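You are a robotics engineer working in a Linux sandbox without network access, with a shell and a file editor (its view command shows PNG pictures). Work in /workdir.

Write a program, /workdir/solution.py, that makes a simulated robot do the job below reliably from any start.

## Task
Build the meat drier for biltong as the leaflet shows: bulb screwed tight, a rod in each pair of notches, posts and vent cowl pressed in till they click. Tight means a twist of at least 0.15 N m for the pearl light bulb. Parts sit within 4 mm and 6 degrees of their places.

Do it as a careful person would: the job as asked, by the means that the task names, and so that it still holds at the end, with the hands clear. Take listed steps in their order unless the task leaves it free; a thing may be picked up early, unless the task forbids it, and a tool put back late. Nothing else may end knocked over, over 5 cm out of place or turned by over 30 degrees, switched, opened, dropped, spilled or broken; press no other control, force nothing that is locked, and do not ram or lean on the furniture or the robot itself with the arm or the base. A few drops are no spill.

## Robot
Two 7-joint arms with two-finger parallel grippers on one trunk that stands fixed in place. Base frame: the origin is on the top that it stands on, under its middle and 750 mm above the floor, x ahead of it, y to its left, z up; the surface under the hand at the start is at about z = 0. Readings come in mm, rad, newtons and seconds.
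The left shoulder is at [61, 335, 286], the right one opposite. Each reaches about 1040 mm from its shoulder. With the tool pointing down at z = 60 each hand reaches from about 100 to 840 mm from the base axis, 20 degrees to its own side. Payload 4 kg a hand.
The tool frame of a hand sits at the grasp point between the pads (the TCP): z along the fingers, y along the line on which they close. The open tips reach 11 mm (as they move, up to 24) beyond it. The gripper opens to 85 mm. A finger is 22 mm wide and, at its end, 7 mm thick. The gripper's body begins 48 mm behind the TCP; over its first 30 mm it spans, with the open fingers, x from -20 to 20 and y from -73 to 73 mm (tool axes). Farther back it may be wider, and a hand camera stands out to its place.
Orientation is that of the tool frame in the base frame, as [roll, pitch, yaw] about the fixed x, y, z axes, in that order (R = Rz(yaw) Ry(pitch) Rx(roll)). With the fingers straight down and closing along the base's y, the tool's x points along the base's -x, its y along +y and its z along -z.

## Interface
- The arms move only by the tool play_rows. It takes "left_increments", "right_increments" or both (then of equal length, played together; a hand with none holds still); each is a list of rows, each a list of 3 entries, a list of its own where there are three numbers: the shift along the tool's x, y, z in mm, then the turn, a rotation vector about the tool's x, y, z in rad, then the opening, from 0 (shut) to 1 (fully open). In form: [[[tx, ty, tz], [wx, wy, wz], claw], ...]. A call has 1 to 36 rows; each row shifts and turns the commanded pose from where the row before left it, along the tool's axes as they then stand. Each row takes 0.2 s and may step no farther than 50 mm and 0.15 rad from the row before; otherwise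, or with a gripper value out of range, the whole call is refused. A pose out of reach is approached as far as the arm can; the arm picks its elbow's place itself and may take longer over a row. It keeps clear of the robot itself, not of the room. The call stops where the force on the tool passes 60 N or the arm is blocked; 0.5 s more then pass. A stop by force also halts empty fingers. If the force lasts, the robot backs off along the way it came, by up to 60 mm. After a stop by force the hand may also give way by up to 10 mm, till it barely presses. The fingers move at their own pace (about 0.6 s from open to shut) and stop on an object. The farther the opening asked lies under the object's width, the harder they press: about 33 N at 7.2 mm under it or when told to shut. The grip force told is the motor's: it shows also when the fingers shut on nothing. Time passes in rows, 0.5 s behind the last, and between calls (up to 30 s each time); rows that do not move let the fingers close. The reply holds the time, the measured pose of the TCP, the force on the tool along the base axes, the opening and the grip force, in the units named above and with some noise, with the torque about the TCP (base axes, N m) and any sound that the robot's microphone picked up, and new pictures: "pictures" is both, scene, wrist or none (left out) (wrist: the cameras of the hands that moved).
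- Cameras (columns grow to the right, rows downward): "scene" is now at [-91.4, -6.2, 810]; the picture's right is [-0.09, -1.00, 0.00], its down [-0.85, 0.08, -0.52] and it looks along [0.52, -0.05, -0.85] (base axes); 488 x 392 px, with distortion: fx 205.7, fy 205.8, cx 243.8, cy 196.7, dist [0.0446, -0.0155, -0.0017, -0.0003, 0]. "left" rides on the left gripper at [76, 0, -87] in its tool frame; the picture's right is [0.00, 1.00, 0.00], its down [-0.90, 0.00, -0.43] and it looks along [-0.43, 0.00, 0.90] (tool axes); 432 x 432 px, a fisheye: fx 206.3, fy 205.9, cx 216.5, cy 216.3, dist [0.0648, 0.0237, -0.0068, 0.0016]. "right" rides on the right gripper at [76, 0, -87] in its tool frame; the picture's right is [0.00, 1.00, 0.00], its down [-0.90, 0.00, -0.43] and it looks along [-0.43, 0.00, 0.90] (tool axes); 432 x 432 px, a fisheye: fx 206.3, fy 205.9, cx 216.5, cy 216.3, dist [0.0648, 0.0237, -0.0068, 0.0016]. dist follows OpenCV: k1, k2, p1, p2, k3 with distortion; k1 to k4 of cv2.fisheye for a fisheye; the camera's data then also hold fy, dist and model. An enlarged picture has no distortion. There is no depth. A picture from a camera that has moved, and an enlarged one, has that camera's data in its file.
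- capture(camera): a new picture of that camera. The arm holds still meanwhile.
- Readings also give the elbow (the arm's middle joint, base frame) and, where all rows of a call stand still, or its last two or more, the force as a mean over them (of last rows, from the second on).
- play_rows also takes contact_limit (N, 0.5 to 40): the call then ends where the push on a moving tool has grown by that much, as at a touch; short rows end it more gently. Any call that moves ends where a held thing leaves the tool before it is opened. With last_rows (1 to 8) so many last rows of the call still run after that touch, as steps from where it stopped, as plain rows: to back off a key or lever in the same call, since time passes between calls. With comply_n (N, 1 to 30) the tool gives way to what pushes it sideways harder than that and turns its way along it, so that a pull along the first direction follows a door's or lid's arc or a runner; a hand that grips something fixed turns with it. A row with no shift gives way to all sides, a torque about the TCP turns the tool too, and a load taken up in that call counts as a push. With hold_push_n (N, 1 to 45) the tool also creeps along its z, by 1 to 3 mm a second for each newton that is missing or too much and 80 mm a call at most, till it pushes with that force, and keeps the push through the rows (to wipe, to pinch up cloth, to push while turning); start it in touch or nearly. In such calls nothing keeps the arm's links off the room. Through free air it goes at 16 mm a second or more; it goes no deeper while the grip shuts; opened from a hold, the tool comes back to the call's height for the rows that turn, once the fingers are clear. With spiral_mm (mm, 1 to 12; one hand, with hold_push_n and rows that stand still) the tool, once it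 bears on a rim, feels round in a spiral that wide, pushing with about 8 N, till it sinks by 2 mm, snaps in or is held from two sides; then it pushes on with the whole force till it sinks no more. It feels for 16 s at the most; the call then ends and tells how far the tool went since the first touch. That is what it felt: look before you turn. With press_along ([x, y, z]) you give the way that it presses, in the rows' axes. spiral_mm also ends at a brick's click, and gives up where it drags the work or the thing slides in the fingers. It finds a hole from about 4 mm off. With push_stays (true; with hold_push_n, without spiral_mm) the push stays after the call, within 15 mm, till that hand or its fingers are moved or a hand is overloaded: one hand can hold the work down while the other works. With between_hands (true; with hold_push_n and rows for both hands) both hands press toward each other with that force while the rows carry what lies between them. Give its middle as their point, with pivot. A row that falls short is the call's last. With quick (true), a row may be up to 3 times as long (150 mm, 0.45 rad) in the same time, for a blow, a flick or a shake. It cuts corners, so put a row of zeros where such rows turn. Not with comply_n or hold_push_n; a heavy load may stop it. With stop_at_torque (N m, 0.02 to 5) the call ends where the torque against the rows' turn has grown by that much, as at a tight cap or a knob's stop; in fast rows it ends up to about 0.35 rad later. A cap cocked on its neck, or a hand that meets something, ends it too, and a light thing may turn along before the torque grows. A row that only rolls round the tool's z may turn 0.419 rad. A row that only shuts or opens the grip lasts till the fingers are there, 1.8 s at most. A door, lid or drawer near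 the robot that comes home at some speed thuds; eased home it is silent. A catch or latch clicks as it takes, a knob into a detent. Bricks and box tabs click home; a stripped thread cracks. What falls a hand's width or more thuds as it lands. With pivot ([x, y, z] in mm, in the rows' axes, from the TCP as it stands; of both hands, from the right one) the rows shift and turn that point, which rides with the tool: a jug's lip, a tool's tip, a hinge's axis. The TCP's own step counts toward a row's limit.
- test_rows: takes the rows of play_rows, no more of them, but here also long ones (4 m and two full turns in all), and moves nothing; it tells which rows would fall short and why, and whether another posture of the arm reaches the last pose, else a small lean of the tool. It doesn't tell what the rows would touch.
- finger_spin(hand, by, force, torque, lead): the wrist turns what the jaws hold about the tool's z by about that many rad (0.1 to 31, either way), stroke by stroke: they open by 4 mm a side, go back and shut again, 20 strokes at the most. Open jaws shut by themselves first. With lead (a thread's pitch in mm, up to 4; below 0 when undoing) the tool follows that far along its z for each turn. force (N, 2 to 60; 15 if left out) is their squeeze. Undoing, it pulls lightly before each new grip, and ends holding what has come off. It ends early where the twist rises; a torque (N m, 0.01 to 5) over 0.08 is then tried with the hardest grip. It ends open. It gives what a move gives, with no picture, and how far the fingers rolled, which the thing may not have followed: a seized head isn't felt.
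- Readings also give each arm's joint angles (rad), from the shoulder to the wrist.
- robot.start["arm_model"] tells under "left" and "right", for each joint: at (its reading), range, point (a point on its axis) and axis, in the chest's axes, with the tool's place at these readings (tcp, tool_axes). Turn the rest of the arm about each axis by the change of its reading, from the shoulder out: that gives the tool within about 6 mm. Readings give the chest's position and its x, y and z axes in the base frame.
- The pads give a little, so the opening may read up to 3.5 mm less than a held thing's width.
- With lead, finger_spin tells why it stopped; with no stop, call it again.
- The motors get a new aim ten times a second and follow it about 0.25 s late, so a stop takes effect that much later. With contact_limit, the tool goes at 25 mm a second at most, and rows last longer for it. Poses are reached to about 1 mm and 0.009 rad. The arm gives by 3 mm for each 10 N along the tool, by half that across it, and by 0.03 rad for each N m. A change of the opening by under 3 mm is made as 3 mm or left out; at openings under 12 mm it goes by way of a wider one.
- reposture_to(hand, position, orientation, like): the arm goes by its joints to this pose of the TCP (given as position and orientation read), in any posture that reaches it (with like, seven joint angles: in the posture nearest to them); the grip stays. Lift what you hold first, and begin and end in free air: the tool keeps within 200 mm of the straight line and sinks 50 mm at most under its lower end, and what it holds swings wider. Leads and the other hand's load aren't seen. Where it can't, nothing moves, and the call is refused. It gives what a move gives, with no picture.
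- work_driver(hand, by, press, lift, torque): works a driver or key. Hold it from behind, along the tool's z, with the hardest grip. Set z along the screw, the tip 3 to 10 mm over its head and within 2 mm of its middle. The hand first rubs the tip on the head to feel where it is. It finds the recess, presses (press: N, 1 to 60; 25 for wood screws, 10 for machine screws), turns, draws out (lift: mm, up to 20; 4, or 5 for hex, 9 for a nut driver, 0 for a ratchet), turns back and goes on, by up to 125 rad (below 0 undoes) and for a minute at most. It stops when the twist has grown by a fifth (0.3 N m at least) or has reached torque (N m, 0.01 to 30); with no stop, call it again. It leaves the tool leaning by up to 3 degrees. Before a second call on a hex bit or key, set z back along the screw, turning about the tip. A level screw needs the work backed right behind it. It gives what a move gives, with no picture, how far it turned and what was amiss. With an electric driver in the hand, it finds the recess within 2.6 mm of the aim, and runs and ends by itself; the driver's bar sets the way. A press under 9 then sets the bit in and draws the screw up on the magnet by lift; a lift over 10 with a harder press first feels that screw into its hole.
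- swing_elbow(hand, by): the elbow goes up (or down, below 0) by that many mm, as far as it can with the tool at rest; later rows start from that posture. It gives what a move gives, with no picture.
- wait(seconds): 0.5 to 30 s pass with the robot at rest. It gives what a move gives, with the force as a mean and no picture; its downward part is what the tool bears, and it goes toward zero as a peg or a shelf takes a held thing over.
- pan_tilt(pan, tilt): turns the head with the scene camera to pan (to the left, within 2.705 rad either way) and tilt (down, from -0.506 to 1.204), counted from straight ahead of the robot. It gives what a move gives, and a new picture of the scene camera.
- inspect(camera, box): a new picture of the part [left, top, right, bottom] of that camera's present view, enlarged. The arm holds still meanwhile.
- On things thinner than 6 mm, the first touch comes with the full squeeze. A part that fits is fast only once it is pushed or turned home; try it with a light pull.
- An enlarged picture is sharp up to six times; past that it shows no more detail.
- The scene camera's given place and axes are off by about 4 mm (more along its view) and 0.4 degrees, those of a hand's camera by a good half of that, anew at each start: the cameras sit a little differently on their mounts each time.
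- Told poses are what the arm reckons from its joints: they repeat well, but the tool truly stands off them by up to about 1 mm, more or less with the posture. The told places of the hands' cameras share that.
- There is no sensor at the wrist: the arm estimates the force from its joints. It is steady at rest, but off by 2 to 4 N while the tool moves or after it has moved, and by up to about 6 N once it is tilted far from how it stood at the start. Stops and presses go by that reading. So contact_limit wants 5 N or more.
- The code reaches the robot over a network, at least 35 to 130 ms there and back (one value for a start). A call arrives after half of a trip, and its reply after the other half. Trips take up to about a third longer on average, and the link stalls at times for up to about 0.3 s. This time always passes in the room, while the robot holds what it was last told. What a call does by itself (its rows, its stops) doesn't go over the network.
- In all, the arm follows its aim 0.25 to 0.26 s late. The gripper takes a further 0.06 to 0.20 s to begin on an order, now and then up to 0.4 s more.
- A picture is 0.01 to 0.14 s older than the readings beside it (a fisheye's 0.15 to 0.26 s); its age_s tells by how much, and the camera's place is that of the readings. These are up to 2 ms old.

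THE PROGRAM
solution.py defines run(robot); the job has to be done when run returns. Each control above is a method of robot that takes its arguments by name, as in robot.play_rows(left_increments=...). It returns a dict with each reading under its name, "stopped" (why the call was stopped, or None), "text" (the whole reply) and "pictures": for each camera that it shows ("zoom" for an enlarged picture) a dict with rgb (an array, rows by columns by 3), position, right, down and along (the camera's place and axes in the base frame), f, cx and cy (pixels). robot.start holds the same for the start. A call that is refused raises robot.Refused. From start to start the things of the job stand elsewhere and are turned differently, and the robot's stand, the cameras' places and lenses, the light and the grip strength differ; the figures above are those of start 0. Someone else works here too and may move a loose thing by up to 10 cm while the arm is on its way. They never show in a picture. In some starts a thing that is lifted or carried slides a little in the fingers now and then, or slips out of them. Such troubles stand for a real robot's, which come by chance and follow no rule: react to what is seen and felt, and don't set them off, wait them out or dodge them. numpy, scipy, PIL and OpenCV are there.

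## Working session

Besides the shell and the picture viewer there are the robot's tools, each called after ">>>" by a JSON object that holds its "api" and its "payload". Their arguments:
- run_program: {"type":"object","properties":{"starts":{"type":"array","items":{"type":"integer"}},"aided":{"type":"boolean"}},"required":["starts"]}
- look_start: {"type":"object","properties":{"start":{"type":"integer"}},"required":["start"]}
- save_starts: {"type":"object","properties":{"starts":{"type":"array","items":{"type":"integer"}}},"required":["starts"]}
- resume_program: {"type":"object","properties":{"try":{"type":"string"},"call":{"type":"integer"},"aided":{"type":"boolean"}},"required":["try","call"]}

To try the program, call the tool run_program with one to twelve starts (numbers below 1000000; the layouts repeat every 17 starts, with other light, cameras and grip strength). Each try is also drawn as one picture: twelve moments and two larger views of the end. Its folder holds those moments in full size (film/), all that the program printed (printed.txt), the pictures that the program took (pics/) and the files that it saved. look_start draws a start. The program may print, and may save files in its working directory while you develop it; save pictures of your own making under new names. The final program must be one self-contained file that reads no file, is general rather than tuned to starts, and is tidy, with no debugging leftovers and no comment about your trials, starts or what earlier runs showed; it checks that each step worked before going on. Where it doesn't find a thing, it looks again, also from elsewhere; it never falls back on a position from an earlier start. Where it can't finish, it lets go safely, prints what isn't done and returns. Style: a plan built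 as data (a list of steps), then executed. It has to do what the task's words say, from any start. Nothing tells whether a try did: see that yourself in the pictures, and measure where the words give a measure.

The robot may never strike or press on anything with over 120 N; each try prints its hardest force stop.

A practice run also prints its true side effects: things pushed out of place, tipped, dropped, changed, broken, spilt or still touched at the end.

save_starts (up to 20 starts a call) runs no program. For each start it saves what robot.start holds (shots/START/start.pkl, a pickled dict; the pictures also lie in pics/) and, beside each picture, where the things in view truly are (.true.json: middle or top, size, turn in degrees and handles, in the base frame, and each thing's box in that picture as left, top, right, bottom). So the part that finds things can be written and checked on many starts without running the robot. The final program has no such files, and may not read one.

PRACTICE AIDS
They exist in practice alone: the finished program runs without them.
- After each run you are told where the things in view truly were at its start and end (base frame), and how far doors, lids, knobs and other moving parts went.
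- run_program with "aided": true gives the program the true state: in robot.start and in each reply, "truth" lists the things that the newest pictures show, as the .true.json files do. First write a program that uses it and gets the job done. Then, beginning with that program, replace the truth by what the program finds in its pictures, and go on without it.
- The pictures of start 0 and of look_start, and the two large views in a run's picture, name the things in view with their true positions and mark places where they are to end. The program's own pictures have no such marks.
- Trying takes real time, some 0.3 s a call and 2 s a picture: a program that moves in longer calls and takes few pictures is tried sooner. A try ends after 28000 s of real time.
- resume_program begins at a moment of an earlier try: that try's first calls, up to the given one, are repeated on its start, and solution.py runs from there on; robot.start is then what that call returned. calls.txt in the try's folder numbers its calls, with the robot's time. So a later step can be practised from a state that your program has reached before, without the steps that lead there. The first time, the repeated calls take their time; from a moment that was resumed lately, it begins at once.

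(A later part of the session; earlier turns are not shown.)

```bash
cd /workdir && cat src/f_seeker.py && cat src/h_plan.py
```

```text
# ---------------------------------------------------------------- looking for the things

class Seeker(Mover):
    """Takes pictures and finds the things in them."""

    def __init__(self, robot):
        super().__init__(robot)
        self.lenses = {camera: Picture(robot.start['pictures'][camera], np.zeros(6)) for camera in ('scene', 'right')}
        self.hand_camera = inverse(self.arm.pose) @ self.lenses['right'].told

    def take(self, points=None, camera='right'):
        """A new picture, enlarged to the part that holds the points."""
        arm, lens = self.arm, self.lenses[camera]
        self.lenses['right'].told = arm.pose @ self.hand_camera
        pixels = np.array([(0, 0), lens.size]) if points is None else lens.project(points)
        low, high = np.clip([pixels.min(0) - 5, pixels.max(0) + 5], 0, lens.size)
        half = max(*(high - low), 64) / 2
        if half < 150:
            middle = np.clip((low + high) / 2, half, lens.size - half)
            box = np.rint(np.r_[middle - half, middle + half]).astype(int).tolist()
            data = self.robot.inspect(camera=camera, box=box)['pictures']['zoom']
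        else:
            data = self.robot.capture(camera=camera)['pictures'][camera]
        boxes = [(arm.pose @ pose, size) for pose, size in hand_boxes(np.clip(arm.width, 0, 85))]
        joints = arm.pose[:3, 3] - 140 * arm.pose[:3, 2], arm.wrist(arm.pose), arm.reply['right_elbow'], arm.shoulder
        for a, b in zip(joints, joints[1:]):
            link = moved(turn(swing(Z, b - a + 1e-6)), (a + b) / 2)
            boxes.append((link, np.array([45, 45, np.linalg.norm(b - a) / 2])))
        return Picture(data, lens.mount, boxes)

    def close_up(self, points, half):
        """An enlarged picture of that one of some points which is nearest to the hand's camera."""
        eye = apply(self.arm.pose, self.hand_camera[:3, 3])
        return self.take(points[np.linalg.norm(points - eye, axis=1).argmin()] + corners([-half] * 3, [half] * 3))

    def shade(self, pictures, thing):
        """Tells the pictures which other things may hide a thing."""
        solids = [(other.pose @ other.kind.solid[0], other.kind.solid[1]) for other in self.things
                  if other.kind.solid and other is not thing]
        for picture in pictures:
            picture.boxes = picture.arm_boxes + solids

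    def fit(self, thing, pictures, doubt, pose=None, pivot=None, shape=None):
        self.shade(pictures, thing)
        return locate(shape or thing.kind.shape, thing.pose if pose is None else pose, pictures, doubt, pivot)

    def view(self, target, distance, side=(0, 0, 0), yaw=None, thing=None):
        """Takes the hand's camera to where it sees a point from above, and from as far to one side as can be."""
        relief, arm, options = self.relief(), self.arm, []
        hiding = self.relief(thing)
        yaw = arm.split(arm.aim)[0] if yaw is None else yaw
        inward = unit((arm.shoulder - target) * (1, 1, 0))
        for bend, far in itertools.product((0, .25, .5, .9, -.4), (1, .8, 1.25, 1.6)):
            way = unit(Z + side + inward * bend)
            line = target + way * spread(.2, 1, .02)[:, None] * distance * far
            cost = 4 * abs(bend) + 4 * abs(np.log(far)) + 3 * (hiding.gap(line, 5) < 0)
            for turned, share in itertools.product(range(-180, 180, 30), (0, .5, 1)):
                lean = swing(Z, way) * share
                pose = hand_pose((0, 0, 0), yaw + turned, lean)
                x, y, z = -way @ pose[:3, :3]
                askew = np.hypot(np.degrees(np.arctan2(x, z)) / 10, np.degrees(np.arctan2(y, z)) / 25)
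                pose = moved(pose, line[-1] - apply(pose, self.hand_camera[:3, 3]))
                if askew < 2.2:
                    options.append((cost + askew ** 2 / 2 + np.linalg.norm(lean) / 30
                                    + abs(arm.split(pose)[0] - yaw) / 90, pose))
        hand = hand_points(round(arm.opening))
        for _, pose in sorted(options, key=lambda option: option[0]):
            if self.room(relief, pose, arm.opening) == 0 and relief.gap(apply(pose, hand), 15) > 20:
                return self.travel(pose)
        raise Trouble('there is no place to look from')

    def views(self, target, radius, count, thing=None, first=90):
        """Pictures of what lies round a point, from some sides."""
        pictures = []
        for azimuth in self.arm.bearing(target) + first + np.arange(count) * 360 / count:
            self.view(target, max(250, 110 + 2 * radius), .36 * turn(Z * azimuth)[:3, 0], thing=thing)
            eye = apply(self.arm.pose, self.hand_camera[:3, 3])
            pictures.append(self.take(apply(moved(turn(swing(Z, eye - target)), target), circle(radius, 0))))
        return pictures

    def survey(self, attempt=0):
        """Wide and enlarged pictures from along the whole board, with the hand turned anew at each attempt."""
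        wide, enlarged = [], []
        yaw = (heading(self.board.pose) + 80) % 180 - 260 + (0, 70, -50)[attempt]
        for x in spread(-340, 340, 170):
            self.view(apply(self.board.pose, X * x), 470, yaw=yaw)
            wide.append(self.take())
            enlarged += [self.take(apply(self.board.pose, oblong(135, 130, 0, x * 1.08, y))) for y in (-100, 120)]
        return wide, enlarged

    def calibrate(self, pictures):
        """Works out how the hand's camera really sits on its mount, from views of the base."""
        mount = self.lenses['right'].mount
        pose = upright((*self.base.pose[:2, 3], BASE_LEVEL), heading(self.base.pose))

        def arrange(values):
            mount[:] = values[6:]
            return nudged(pose, values[:6])

        doubt = (3, 3, .05, .02, .02, 1, 2, 2, 2, .3, .3, .3)
        self.base.pose = solve(BASE_AND_HOLDER, pictures, arrange, doubt, 6, (7, 7, 2, 0, 0, .7))

    def sight_in(self):
        """Corrects the scene camera's pose so that it shows the things where the hand's camera has found them."""
        self.travel(hand_pose((420, -420, 420), -135))
        things = [t for t in self.things if t.kind in (BOARD_KIND, BASE_KIND, LID_KIND, END_KIND, POST_KIND)]
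        marks = [t.kind.shape.marks @ t.pose[:3, :3].T + np.outer((1, 1, 0), t.pose[:3, 3]) for t in things]
        lines, mount = Shape(marks=marks), self.lenses['scene'].mount
        pictures = [self.take(np.vstack(part)[:, 0], 'scene') for part in (marks, marks[1:2], marks[2:3], marks[3:])]
        self.shade(pictures, None)
        seen, _ = locate(lines, np.eye(4), pictures[:1], (4, 4, 6, .4, .4, .4), pictures[0].pose)
        change = inverse(pictures[0].told) @ inverse(seen) @ pictures[0].pose

        def arrange(values):
            mount[:] = np.r_[change[:3, 3], turn_of(change)] + values
            return np.eye(4)

        solve(lines, pictures, arrange, (4, 4, 6, .4, .4, .4), 2.5)

    def candidates(self, thing, pictures, middle, half):
        """Poses that a thing may have in an oblong round a pose, for one way of resting after another."""
        kind = thing.kind
        step = max(3, (kind.token or kind.shape).radius / 22)
        places = apply(middle, lattice(*(spread(-h, h, step) for h in half), [0]))
        places[:, 2] = Relief([other for other in self.things if other is not thing
                               and other.kind in (BOARD_KIND, BASE_KIND, LID_KIND)]).height(places)
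        yaws = turns(round(np.clip(kind.shape.radius / 2.2, 16, 48)))
        for rest in kind.rests:
            self.shade(pictures, thing)
            attitudes = [rest] if kind.round and rest[2, 2] > .99 else [yaw @ rest for yaw in yaws]
            if not kind.token:
                yield scan(kind.shape, pictures, places, attitudes, 5, 30, max(2.5, step * .6))
                continue
            spots = scan(kind.token, pictures, places, [frame(rest[:3, 3])], 3, 30)
            found = [narrow(kind.token, spot, pictures, (3, 3, 3, 0, 0, 0))[:3, 3] for spot in spots]
            yield [max((frame(place, attitude[:3, :3]) for attitude in attitudes),
                       key=lambda pose: rate(kind.shape, pose, pictures, 2, count=60)[0])
                   for spot, place in zip(spots, found) if abs(place[2] - spot[2, 3]) < 13]

    def detect(self, thing, pictures, middle, half):
        """The poses at which pictures of an oblong round a pose seem to show a thing, the likeliest first."""
        kind, found = thing.kind, []
        tilt = min(10, 300 / kind.shape.radius) if kind.grasps else 0
        for guesses in self.candidates(thing, pictures, middle, half):
            fits = [self.fit(thing, pictures, (4, 4, 3, tilt, tilt, 4), guess) for guess in guesses]
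            found += [(match, pose) for pose, match in fits if match > kind.sure and self.possible(thing, pose)]
            if any(match > kind.sure + .2 for match, _ in found):
                break
        return [levelled(kind, pose) for _, pose in sorted(found, key=lambda f: -f[0])]

    def hovering(self, kind, pose):
        """How far a thing at a pose would be above the board or the table."""
        body = apply(pose, kind.body)
        on_board = np.all(abs(apply(inverse(self.board.pose), body)[:, :2]) < BOARD_HALF, axis=1)
        return (body[:, 2] - BOARD_THICK * on_board).min()

    def possible(self, thing, pose):
        """Whether a thing can be at a pose: not sunk into the board, under the leaflet or where another one is."""
        middle = apply(pose, thing.kind.shape.middle)
        others = [t for t in self.things if t is not thing and (t.seat is None or t.kind is thing.kind)]
        return self.hovering(thing.kind, pose) > -9 and not any(
            np.linalg.norm(other.middle - middle) < 12 or other.kind is LEAFLET_KIND
            and np.linalg.norm((apply(other.pose, other.kind.body) - middle)[:, :2], axis=1).min() < 3
            for other in others)

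    def or_tipped(self, bulb, fit, pictures):
        """A fit of the bulb, or another one if the pictures clearly show its cap pointing another way."""
        centre, ways = fit[0][:3, 3], np.eye(3)
        guesses = [upright(centre, yaw) @ turn(Y * tilt) for tilt in range(0, 109, 12)
                   for yaw in spread(0, 360, 12 / max(np.sin(np.radians(tilt)), .01))[1:]]
        guess = max((pose for pose in guesses if angle(pose[:3, 2], fit[0][:3, 2]) > 15),
                    key=lambda pose: evidence(BULB, pose, pictures, ways, 1.5))
        other = self.fit(bulb, pictures, (.5, .5, .5, 5, 5, 5), guess, frame(centre))
        own, rival = (evidence(BULB, pose, pictures, ways) for pose, _ in (fit, other))
        return other if rival > max(1.12 * own, own + 48) else fit

    def confirm(self, thing, unsure=False):
        """Looks at a thing from two sides, others after a miss, and refines its pose; returns whether it is there."""
        kind, shape = thing.kind, thing.kind.shape
        self.pictures = self.views(thing.middle, shape.radius + 20, 2, thing, 90 + 55 * thing.misses)
        tilts = [min(6, 200 / shape.radius)] * 3
        pose, match = self.fit(thing, self.pictures, (3, 3, 3 if unsure else .4, *tilts))
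        if unsure:
            lowered = moved(thing.pose, -Z * self.hovering(kind, thing.pose))
            resting, other = self.fit(thing, self.pictures, (6, 6, .4, *tilts), lowered)
            pose, match = (resting, other) if other > .94 * match else (pose, match)
        if match < kind.sure + .1:
            shifts = lattice(spread(-30, 30, 2), spread(-30, 30, 2), [0])
            guess = moved(thing.pose, shifts[rate(shape, thing.pose, self.pictures, 1.5, shifts=shifts).argmax()])
            beside, other = self.fit(thing, self.pictures, (2, 2, .4, *tilts), guess)
            pose, match = (beside, other) if other > match + .1 and self.possible(thing, beside) else (pose, match)
        if kind is BULB_KIND and unsure:
            pose, match = self.or_tipped(thing, (pose, match), self.pictures)
        if match < kind.sure * (.8 if unsure else 1) or not self.possible(thing, pose):
            thing.misses += 1
            return False
        thing.pose = levelled(kind, pose)
        return True

    def seek(self, thing):
        """Finds a thing that is not where it was, first nearby and then all over the board and round it."""
        near, thing.hidden = thing.middle * (1, 1, 0) + Z * 50, False
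        for radius, count in ((140, 3), (260, 4), (None, 0), (None, 1)):
            if radius:
                pictures = self.views(near, min(radius + thing.kind.shape.radius / 2, 220), count, thing, 30)
                found = self.detect(thing, pictures, frame(near), (radius, radius))
            else:
                found = self.detect(thing, sum(self.survey(count), []), self.board.pose, np.add(BOARD_HALF, 170))
            for thing.pose in found[:3]:
                if self.confirm(thing, True):
                    return
        raise Lost(f'the {thing.kind.name} is nowhere to be seen')

    def find_board(self):
        for yaw, y in ((-135, -250), (-45, -400), (-180, 0)):
            self.move(hand_pose((420, y, 400), yaw), rest=1)
            pose, match = board_in([self.take(camera='scene'), self.take()])
            if match > BOARD_KIND.sure:
                self.board = Thing(BOARD_KIND, pose)
                return self.things.append(self.board)
        raise Lost('the board is nowhere to be seen')

    def find(self, kind, pictures, beyond):
        """Adds a thing that lies on the board or up to some way beyond it."""
        thing = Thing(kind, self.board.pose)
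        for attempt in range(3):
            pictures = sum(self.survey(attempt), []) if attempt else pictures
            found = self.detect(thing, pictures, self.board.pose, np.add(BOARD_HALF, beyond) + 60 * attempt)
            if found:
                thing.pose = found[0]
                self.things.append(thing)
                return thing
        raise Lost(f'the {kind.name} is nowhere to be seen')

    def view_base(self, pictures, distance, sides):
        """Calibrates the hand's camera on some pictures and on new ones of the base; returns them all."""
        pictures = list(pictures)
        for side, yaw in sides:
            self.view(self.base.middle, distance, .45 * side, yaw + self.arm.bearing(self.base.middle))
            pictures.append(self.take(apply(self.base.pose, oblong(*np.add(BASE_HALF, 10), 0))))
        self.calibrate(pictures)
        return pictures

    def find_loose(self, wide, enlarged):
        """Adds the leaflet and the parts that may lie anywhere."""
        self.find(LEAFLET_KIND, wide, (160, 250))
        for kind, beyond in ((LID_KIND, 60), (GUARD_KIND, 60), (COWL_KIND, 130)):
            self.find(kind, wide + enlarged, beyond)
        bulb, ring = self.find(BULB_KIND, wide + enlarged, 130), Thing(RING_KIND, self.board.pose)
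        under_bulb = [shift(*bulb.pose[:2, 3], BOARD_THICK)] if bulb.pose[2, 2] > .9 else []
        for ring.pose in (under_bulb or self.detect(ring, wide + enlarged, self.board.pose, BOARD_HALF))[:1]:
            self.things.append(ring)

    def find_stock(self, pictures):
        """Adds the parts in the board's stands, racks and cradles, which also tell the board's two ends apart."""
        stocks = []
        for board in (self.board.pose, self.board.pose @ turn(Z * 180)):
            parts = [Thing(kind, board @ pose) for kind, pose in STOCK]
            found = [self.fit(part, pictures, (2, 2, 0, 1, 1, 1)) for part in parts]
            stocks.append((sum(match for _, match in found), board, parts, found))
        _, self.board.pose, parts, found = max(stocks, key=lambda stock: stock[0])
        for part, (pose, match) in zip(parts, found):
            part.pose = levelled(part.kind, pose) if match > part.kind.sure else part.pose
        self.things += parts

    def find_all(self):
        """Finds the board and everything on and round it, and calibrates the cameras; anew if the base is moved."""
        for _ in range(3):
            self.things, self.base, self.unseen, self.lenses['right'].mount[:] = [], None, TALLEST, 0
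            self.find_board()
            wide, enlarged = self.survey()
            self.board.pose = self.fit(self.board, wide, (8, 8, 0, 0, 0, 1))[0]
            self.base = self.find(BASE_KIND, wide + enlarged, 0)
            views = self.view_base(enlarged, 420, ((X, -120), (-X, -270), (Y, -200), (-Y, -50)))
            self.board.pose = self.fit(self.board, wide + enlarged, (3, 3, 0, 0, 0, .5))[0]
            self.find_loose(wide, enlarged)
            self.find_stock(enlarged)
            self.unseen = 0
            views = self.view_base(views, 200, ((X / 1.5, -60), (-X / 1.5, -240)))
            if min(quality(BASE, self.base.pose, [view]) for view in views[-6:]) > .6:
                return self.sight_in()
            self.travel(hand_pose((420, -250, 400), -135))
        raise Lost('the base does not show clearly')
# ---------------------------------------------------------------- the plan

PLAN = [
    Step('screw in the bulb', BULB_KIND, shift(0, 0, 55.5), 25, 14, BASE, 'screw'),
    Step('set the guard over the bulb', GUARD_KIND, shift(), 84, 8, BASE),
    *(Step(f'press in post {number}', POST_KIND, shift(x, y, -HOLE_DEPTH), HOLE_DEPTH + 6, 11, BASE, 'press')
      for number, (x, y) in enumerate(HOLES, 1)),
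    *(Step(f'slide in end panel {number}', END_KIND, upright(90 * side, 90), 207, 15, FRAME, outside=side)
      for number, side in enumerate((X, -X), 1)),
    *(Step(f'slide in clear pane {number}', PANE_KIND, frame(60 * side), 207, 30, FRAME, outside=side)
      for number, side in enumerate((Y, -Y), 1)),
    *(Step(f'lay rod {number} in its notches', ROD_KIND, shift(0, y) @ tipped(90, PANEL_HEIGHT - NOTCH_DEPTH + 4),
           30, 15, FRAME) for number, y in enumerate(NOTCHES, 1)),
    Step('set the lid on the posts', LID_KIND, shift(0, 0, LID_LEVEL), 15, 6, None),
    Step('press in the vent cowl', COWL_KIND, shift(0, 0, LID_LEVEL + 23), 16, 8, TOP, 'press'),
]


def run(robot):
    builder, steps = Builder(robot), list(PLAN)
    try:
        builder.get_ready()
        builder.find_all()
        while steps:
            builder.build(steps[0])
            print(f'Done: {steps.pop(0).words}')
    except Exception as problem:
        print(f'Stopped, because {problem}. Not done: {"; ".join(step.words for step in steps)}')
    with suppress(Trouble, robot.Refused):
        builder.clear_off()
```

```bash
cd /workdir && cat src/c_kinds.py src/d_relief.py src/e_mover.py
```

```text
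# ---------------------------------------------------------------- the things on the table

@dataclass(eq=False)
class Kind:
    """What is known of a kind of thing, in its own frame."""
    name: str
    shape: Shape
    body: np.ndarray            # points all over it
    sure: float                 # the quality of match from which it counts as seen
    solid: tuple = None         # a box inside it that hides what is behind, as (pose, half sizes)
    token: Shape = None         # a bit of it that looks the same however it is turned on the table
    rests: list = field(default_factory=lambda: [np.eye(4)])    # its poses when it rests on a level top
    alike: list = field(default_factory=lambda: [np.eye(4)])    # the turns that leave it the same
    grasps: list = ()           # tool poses that hold it, the best first; that one also serves to press or screw it
    width: float = 0            # its width between the fingers
    gap: float = 0              # how far the fingers open round it

    @property
    def round(self):
        return len(self.alike) > 4


@dataclass(eq=False)
class Thing:
    kind: Kind
    pose: np.ndarray
    seat: np.ndarray = None     # its pose in the base's frame once it is built in
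    misses: int = 0             # how often a close look has not shown it
    hidden: bool = False        # whether the hand's camera has missed it just before a grasp at this place

    @property
    def middle(self):
        return apply(self.pose, self.kind.shape.middle)


def grasp(centre, back, pitch=0., roll=0.):
    """The tool's pose with the pads round a centre that lies some way ahead of the TCP."""
    return shift(*centre) @ turn(Z * roll) @ turn(Y * (180 + pitch)) @ shift(0, 0, -back)


def both_ways(step, most):
    return [side * value for value in np.arange(step, most + 1, step) for side in (1, -1)]


def turns(count):
    return [turn(Z * 360 * k / count) for k in range(count)]


def tipped(degrees, height):
    return shift(0, 0, height) @ turn(Y * degrees)


def slab(half_x, half_y, low, high, x=0, y=0):
    return block((x - half_x, y - half_y, low), (x + half_x, y + half_y, high), 3)


def box(half_x, half_y, low, high):
    return shift(0, 0, (low + high) / 2), np.array([half_x, half_y, (high - low) / 2])


def revolved(profile):
    """Points all over the surface that a profile sweeps."""
    points = lathe(profile, 2.5)
    return np.vstack([points, apply(turn(Z * 4.5), points)])


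def panel_kind(name, shape, half, sure, solid):
    return Kind(name, shape, slab(half, 1.5, 0, PANEL_HEIGHT), sure, solid, alike=turns(2), width=3, gap=18,
                rests=[turn(X * lean) for lean in (0, 7, 14, 22)],
                grasps=[grasp((0, 0, PANEL_HEIGHT - depth), 0) for depth in (33, 20, 5)])


TALLEST = 275
BOARD_KIND = Kind('board', BOARD, np.vstack([slab(*BOARD_HALF, 0, 0)] + [slab(a, b, top, top, x, y)
                                                                         for x, y, a, b, top in BLOCKS]), .3)
LEAFLET_KIND = Kind('leaflet', LEAFLET, np.vstack([lattice(spread(-210, 210, 3), [y], [z]) for y, z in zip(
    np.r_[spread(-75, 76, 2.5), spread(76, 120, 2.5)], np.r_[spread(4, 265, 261 / 61), [265] * 19])]), .55,
    (shift(0, 0, 134.5) @ turn(X * 60), np.array([210, 151, 1])))
RING_KIND = Kind('ring', RING, revolved([(20.3, 0), (20.3, 14.5), (15, 14.5)]), .6, token=RING, alike=turns(24))
BASE_KIND = Kind('base', BASE, np.vstack([slab(*BASE_HALF, 0, 0), revolved([(24, 0), (24, 10), (19, 28), (0, 28)])]),
                 .45, box(110, 80, -28, -1), HOLDER, [shift(0, 0, BASE_THICK)], turns(2))
BULB_KIND = Kind('bulb', BULB, revolved(GLASS + CAP), .5, token=BALL, alike=turns(24), width=45, gap=60,
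                 rests=[tipped(80, 22.5), tipped(0, 47.5)],
                 grasps=[grasp((0, 0, 0), 2)] + [grasp((0, 0, 0), back, pitch) @ turn(Z * twist) for back in (7, 14)
                                                 for twist in (0, 25, -25) for pitch in both_ways(12, 120)])
GUARD_KIND = Kind('guard', GUARD_SHAPE, revolved(GUARD), .45, box(27, 27, 0, 91), alike=turns(24),
                  width=56.6, gap=76, rests=[tipped(0, 0), tipped(90, 28.3)],
                  grasps=[grasp((0, 0, 78), 0)] + [grasp((0, 0, 70), 4, pitch) for pitch in both_ways(15, 90)])
POST_KIND = Kind('post', POST, slab(10, 10, 0, POST_LENGTH), .3, box(9, 9, 0, 212), alike=turns(4),
                 width=20, gap=40, rests=[tipped(0, 0), tipped(10, 2), tipped(20, 3), tipped(90, 10)],
                 grasps=[grasp((0, 0, POST_LENGTH - 42), 0)]
                 + [grasp((0, 0, POST_LENGTH - 45), 18, pitch) for pitch in (15, -15, 30, -30)]
                 + [grasp((0, 0, z), 24, -pitch) for z in (175, 145, 115) for pitch in (45, 52, 60, 70, 90)]
                 + [grasp((0, 0, z), 24, -90) for z in (85, 55, 30)])
END_KIND = panel_kind('end panel', END_PANEL, 55, .3, box(55, 1, 0, 174))
PANE_KIND = panel_kind('pane', PANE, 85, .35, None)
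ROD_KIND = Kind('rod', ROD, revolved([(4, -102), (4, 102)])[::3], .35, width=8, gap=18, rests=[tipped(90, 4)],
                alike=[a @ b for a in turns(24) for b in (np.eye(4), turn(X * 180))],
                grasps=[grasp((0, 0, along), back, 90) for along in [0] + both_ways(30, 90) for back in (13, 21.5)])
LID_KIND = Kind('lid', LID, np.vstack([slab(*BASE_HALF, 0, 16.6), revolved([(27, 17), (27, 33), (0, 33)])]), .45,
                box(110, 80, 1, 15), COLLAR, alike=turns(2), width=54, gap=74,
                grasps=[grasp((0, 0, 25), 13.5, pitch, roll) for pitch in (0, 10, -10) for roll in range(0, 180, 30)])
COWL_KIND = Kind('cowl', COWL, revolved(COWL_STEM + COWL_HEAD), .5, alike=turns(24), width=56, gap=76,
                 rests=[tipped(0, 0), tipped(25, 3)],
                 grasps=[grasp((0, 0, 15.5), 17)] + [grasp((0, 0, 15.5), 12, pitch) for pitch in both_ways(10, 60)])

# What the board's stands, racks and cradles are made to hold, in the board's frame.
STOCK = ([(POST_KIND, shift(*place)) for place in STANDS]
         + [(END_KIND, upright((*place, 0), 90)) for place in END_RACKS]
         + [(PANE_KIND, upright((*place, 0), 90)) for place in PANE_RACKS]
         + [(ROD_KIND, shift(*place) @ tipped(90, 16)) for place in CRADLES])


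def levelled(kind, pose):
    """The pose of a round thing that is tipped or a post that lies, rolled about its axis so that its y is level."""
    if len(kind.alike) < 4 or abs(pose[2, 2]) > (.995 if kind.round else .5):
        return pose
    y = unit(np.cross(Z, pose[:3, 2]))
    return frame(pose[:3, 3], np.column_stack([np.cross(y, pose[:3, 2]), y, pose[:3, 2]]))


def nearest_alike(kind, pose, other):
    """The pose that is the same as pose for this kind and the least turned from other."""
    return max((pose @ same for same in kind.alike), key=lambda p: np.trace(p[:3, :3].T @ other[:3, :3]))


def offset(kind, pose, goal):
    """How far a thing's middle is off a goal, as a vector, and by how much its axis is tipped."""
    goal = nearest_alike(kind, goal, pose)
    return apply(pose, kind.shape.middle) - apply(goal, kind.shape.middle), angle(pose[:3, 2], goal[:3, 2])
# ---------------------------------------------------------------- room to move

MAST = np.vstack([revolved([(0, z), (50, z)]) + X * -z / 9 for z in range(60, 800, 100)])


class Relief:
    """The height of everything on the table, on a grid, with things widened by each of some margins."""
    CELL, CORNER, SIZE = 2, np.array([-700, -1400]), np.array([1100, 1300])
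    MARGINS = {2: np.inf, 5: 3, 9: 1, 15: .3}       # with what it costs to come that near

    def __init__(self, things, least=0):
        points = np.vstack([MAST] + [apply(thing.pose, thing.kind.body) for thing in things])
        points = points[np.argsort(points[:, 2])]
        height = np.zeros(self.SIZE, np.float32)
        height[tuple(self.cells(points).T)] = points[:, 2]
        height = cv2.morphologyEx(np.maximum(height, least), cv2.MORPH_CLOSE, np.ones((3, 3)))
        self.grown = {margin: cv2.dilate(height, cv2.getStructuringElement(cv2.MORPH_ELLIPSE, (margin | 1,) * 2))
                      for margin in self.MARGINS}

    def cells(self, points):
        return np.clip(np.rint((points[..., :2] - self.CORNER) / self.CELL).astype(int), 0, self.SIZE - 1)

    def height(self, points, margin=2):
        return self.grown[margin][tuple(self.cells(points).T)]

    def gap(self, points, margin):
        """How far the points stay above everything."""
        return (points[:, 2] - self.height(points, margin)).min()

    def crowding(self, points):
        cells = tuple(self.cells(points).T)
        return next((cost for margin, cost in self.MARGINS.items()
                     if (points[:, 2] - self.grown[margin][cells]).min() < 1.2), 0)

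    def spaces(self, places, level):
        """How far it is from some places to anything that is higher or lower than a level."""
        return self.CELL * ndimage.distance_transform_edt(abs(self.grown[2] - level) < 2)[tuple(self.cells(places).T)]

    def clearings(self, board, away):
        """The roomiest spots on the board, other than the one at a point."""
        places = apply(board, lattice(*(spread(40 - half, half - 40, 6) for half in BOARD_HALF), [0]))
        room, spots = self.spaces(places, board[2, 3]), [away]
        for _ in range(3):
            room[np.linalg.norm((places - spots[-1])[:, :2], axis=1) < 50] = 0
            spots.append(places[room.argmax()])
        return spots[1:]

    def floor(self, cloud, first, count, margin):
        """How low the origin of a cloud of points can go, on a grid of four cells that begins at a point."""
        cloud = cloud[np.argsort(cloud[:, 2])]
        steps, lowest = np.unique(np.rint(cloud[:, :2] / (2 * self.CELL)).astype(int), axis=0, return_index=True)
        floor = np.full(count, -np.inf, np.float32)
        for (i, j), z in zip(2 * steps + self.cells(first), cloud[lowest, 2].tolist()):
            np.maximum(floor, self.grown[margin][i:i + 4 * count[0]:4, j:j + 4 * count[1]:4] - z, out=floor)
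        return floor


def route(arm, relief, board, cloud, goal, clearance, loaded):
    """The legs of a free way for a cloud of points in the tool frame, from where the arm is to a goal.

    A load is kept low, the empty hand high, and both over the board. The hand turns at one place on the way.
    A leg ends after each climb."""
    step, ends, start = 4 * relief.CELL, (arm.aim, goal), arm.aim[:3, 3]
    low = np.floor((np.minimum(start, goal[:3, 3]) - 180 - start)[:2] / step)
    count = (np.ceil((np.maximum(start, goal[:3, 3]) + 180 - start)[:2] / step) - low + 1).astype(int)
    places = lattice(*(start[k] + step * (low[k] + np.arange(count[k])) for k in (0, 1)), [0])
    attitudes = [p[:3, :3] for p in [arm.aim] + arm.between(arm.aim, goal, np.inf, 6)]
    clouds = cloud @ attitudes[0].T, cloud @ attitudes[-1].T, np.vstack([cloud @ a.T for a in attitudes])
    levels = np.array([relief.floor(c, places[0], count, 9 if loaded else 15) + clearance for c in clouds])
    lowest = levels[:2].min((1, 2))
    if not loaded:
        lowest = [np.minimum(arm.ceiling(places, end), max(start[2], goal[2, 3])).reshape(count) for end in ends]
        levels = np.maximum(levels, np.minimum(*lowest))

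    outside = np.maximum(abs(apply(inverse(board), places)[:, :2]) - BOARD_HALF + 50, 0).max(1).reshape(count)
    prices = []
    for level, least, end in zip(levels, lowest, ends):
        wrists = places + Z * level.reshape(-1, 1) + arm.wrist(end) - end[:3, 3]
        prices.append(1 + outside / 25 + abs(level - least) / 25 + 200 * ~arm.spans(wrists).reshape(count)
                      + np.minimum(ndimage.maximum_filter(level, 5) - level, 60) / 30)
    prices, heights = np.ravel(prices), levels[:2].ravel()
    nodes = np.arange(prices.size).reshape(2, *count)
    pairs = [(nodes[:, 1:], nodes[:, :-1], step), (nodes[..., 1:], nodes[..., :-1], step),
             (nodes[:, 1:, 1:], nodes[:, :-1, :-1], step * 2 ** .5),
             (nodes[:, 1:, :-1], nodes[:, :-1, 1:], step * 2 ** .5), (nodes[0], nodes[1], 10)]
    weights = [(prices[a] + prices[b]) / 2 * (length + abs(heights[a] - heights[b]) / 2) for a, b, length in pairs]
    weights[-1] += 8 * (levels[2] - levels[:2].max(0))
    links = tuple(np.concatenate([pair[k].ravel() for pair in pairs]) for k in (0, 1))
    graph = sparse.csr_matrix((np.concatenate([w.ravel() for w in weights]), links), (prices.size,) * 2)
    first, last = (nodes[k][tuple((np.rint((end[:2, 3] - start[:2]) / step) - low).astype(int))]
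                   for k, end in enumerate(ends))
    onward = dijkstra(graph, directed=False, indices=last, return_predecessors=True)[1]
    path = [first]
    while path[-1] != last:
        path.append(onward[path[-1]])
    layers, spots = np.divmod(path, len(places))
    heights = heights[path]
    turning = np.flatnonzero(np.diff(layers))
    heights[turning] = heights[turning + 1] = levels[2].ravel()[spots[turning]]
    heights = np.maximum(heights[:-1], heights[1:])
    for index in np.flatnonzero(heights[3:] > heights[:-3] + 6)[::-1]:
        heights[index] = heights[index:index + 2].max()
    if not loaded:
        heights = np.minimum(np.maximum.accumulate(np.maximum(heights, start[2])),
                             np.maximum.accumulate(np.maximum(heights, goal[2, 3])[::-1])[::-1])

    legs, begin, z = [[]], 0, start[2]
    while begin < len(heights):
        end = begin + 1
        while end < len(heights) and layers[end + 1] == layers[end] == layers[begin] \
                and np.ptp(heights[begin:end + 1]) < 10:
            end += 1
        level = heights[begin:end].max()
        line = places[spots[begin:end + 1], None, :2].astype(np.float32)
        line = np.vstack([line[0], cv2.approxPolyDP(line, 4, False)[1:-1, 0], line[-1]])
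        legs[-1].append(frame((*line[0], level), ends[layers[begin]][:3, :3]))
        if level > z + 10:
            legs.append([])
        legs[-1] += [frame((*xy, level), ends[layers[end]][:3, :3]) for xy in line[1:]]
        begin, z = end, level
    legs[-1] += [frame((*goal[:2, 3], max(z, goal[2, 3])), goal[:3, :3]), goal]
    return legs


def stretches(arm, relief, load, legs):
    """Legs cut into stretches, short ones where a load (points in the tool frame) would catch if it had slid down."""
    found, poses = [], [arm.aim]
    for leg in legs:
        poses, begin = poses[-1:], 0
        for goal in leg:
            poses += arm.between(poses[-1], goal, 10, 6) if apart(poses[-1], goal) > .1 else []
        floors = np.array([pose[2, 3] - relief.gap(apply(pose, load), 2) for pose in poses])
        for end in range(len(poses)):
            run = floors[begin:end + 1]
            if end - begin > 2 and (run - np.minimum.accumulate(run)).max() > 4:
                found.append(poses[begin + 1:end])
                begin = end - 1
        found.append(poses[begin + 1:])
    return [stretch for stretch in found if stretch]
# ---------------------------------------------------------------- moving among the things

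class Mover:
    """Moves the right hand, and what it holds, among the things that are known."""

    def __init__(self, robot):
        self.robot, self.arm = robot, Arm(robot, 'right')
        self.things, self.board, self.base = [], None, None
        self.unseen = TALLEST       # the height up to which things may stand that have not been found yet
        self.held, self.grip, self.first_grip, self.grip_width, self.source = None, None, None, 0, None

    def get_ready(self):
        """Puts the left arm out of the way and the right one high, elbow up, beside the scene camera's view."""
        left = Arm(self.robot, 'left')
        for arm in (left, self.arm):
            arm.go(moved(arm.aim, Z * (390 - arm.aim[2, 3])))
        for arm, goal in ((left, hand_pose((330, 520, 390), -20)), (self.arm, hand_pose((420, -250, 400), -135))):
            for start in (goal, moved(goal, 100 * X), moved(goal, -100 * X), goal):
                if arm.reposture(goal):
                    break
                arm.go(start, rest=1)

    def relief(self, *without):
        return Relief([thing for thing in self.things if thing not in (*without, self.held)], self.unseen)

    def move(self, *goals, **options):
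        """Moves through the goals; returns whether a touch ended the move."""
        stopped = self.arm.go(*goals, **options)
        if self.held:
            self.held.pose = self.arm.pose @ self.grip
            if self.arm.width < self.arm.opening + 1.2 or 'left the tool' in str(stopped):
                lost, self.held = self.held, None
                raise Trouble(f'the {lost.kind.name} slipped out of the fingers')
            if self.arm.width < self.grip_width - 1.5:
                self.grip_width = self.arm.width
                raise Trouble(f'the {self.held.kind.name} hangs by the finger tips')
        if stopped and not {'contact_limit', 'hold_push_n'} & set(options):
            raise Trouble(f'the arm was stopped: {stopped}')
        return bool(stopped)

    def travel(self, goal):
        """Takes the empty hand to a pose."""
        relief, cloud = self.relief(), hand_points(round(self.arm.opening))
        way = [goal]
        if any(relief.gap(apply(pose, cloud), 15) < 12 for pose in self.arm.between(self.arm.aim, goal, 12, 5)):
            way = sum(route(self.arm, relief, self.board.pose, cloud, goal, 15, False), [])
        self.move(*way, step=40, arc=8, rest=4)
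        if abs(self.arm.reply['right_joint angles'][2]) > 1 and goal[2, 3] > 380 and self.arm.reposture(goal):
            self.move(rest=3)

    def room(self, relief, pose, opening):
        """What it costs to have the hand at a pose: infinite where it can't be."""
        if pose[2, 2] > -.25 or not self.arm.reaches(pose):
            return np.inf
        wrist, elbow = self.arm.wrist(pose), self.arm.elbow(pose)
        forearm = (wrist + spread(0, .8, .1)[:, None, None] * (elbow - wrist) + circle(40, -50, 8)).reshape(-1, 3)
        return relief.crowding(np.vstack([apply(pose, hand_points(round(opening))), forearm]))
```

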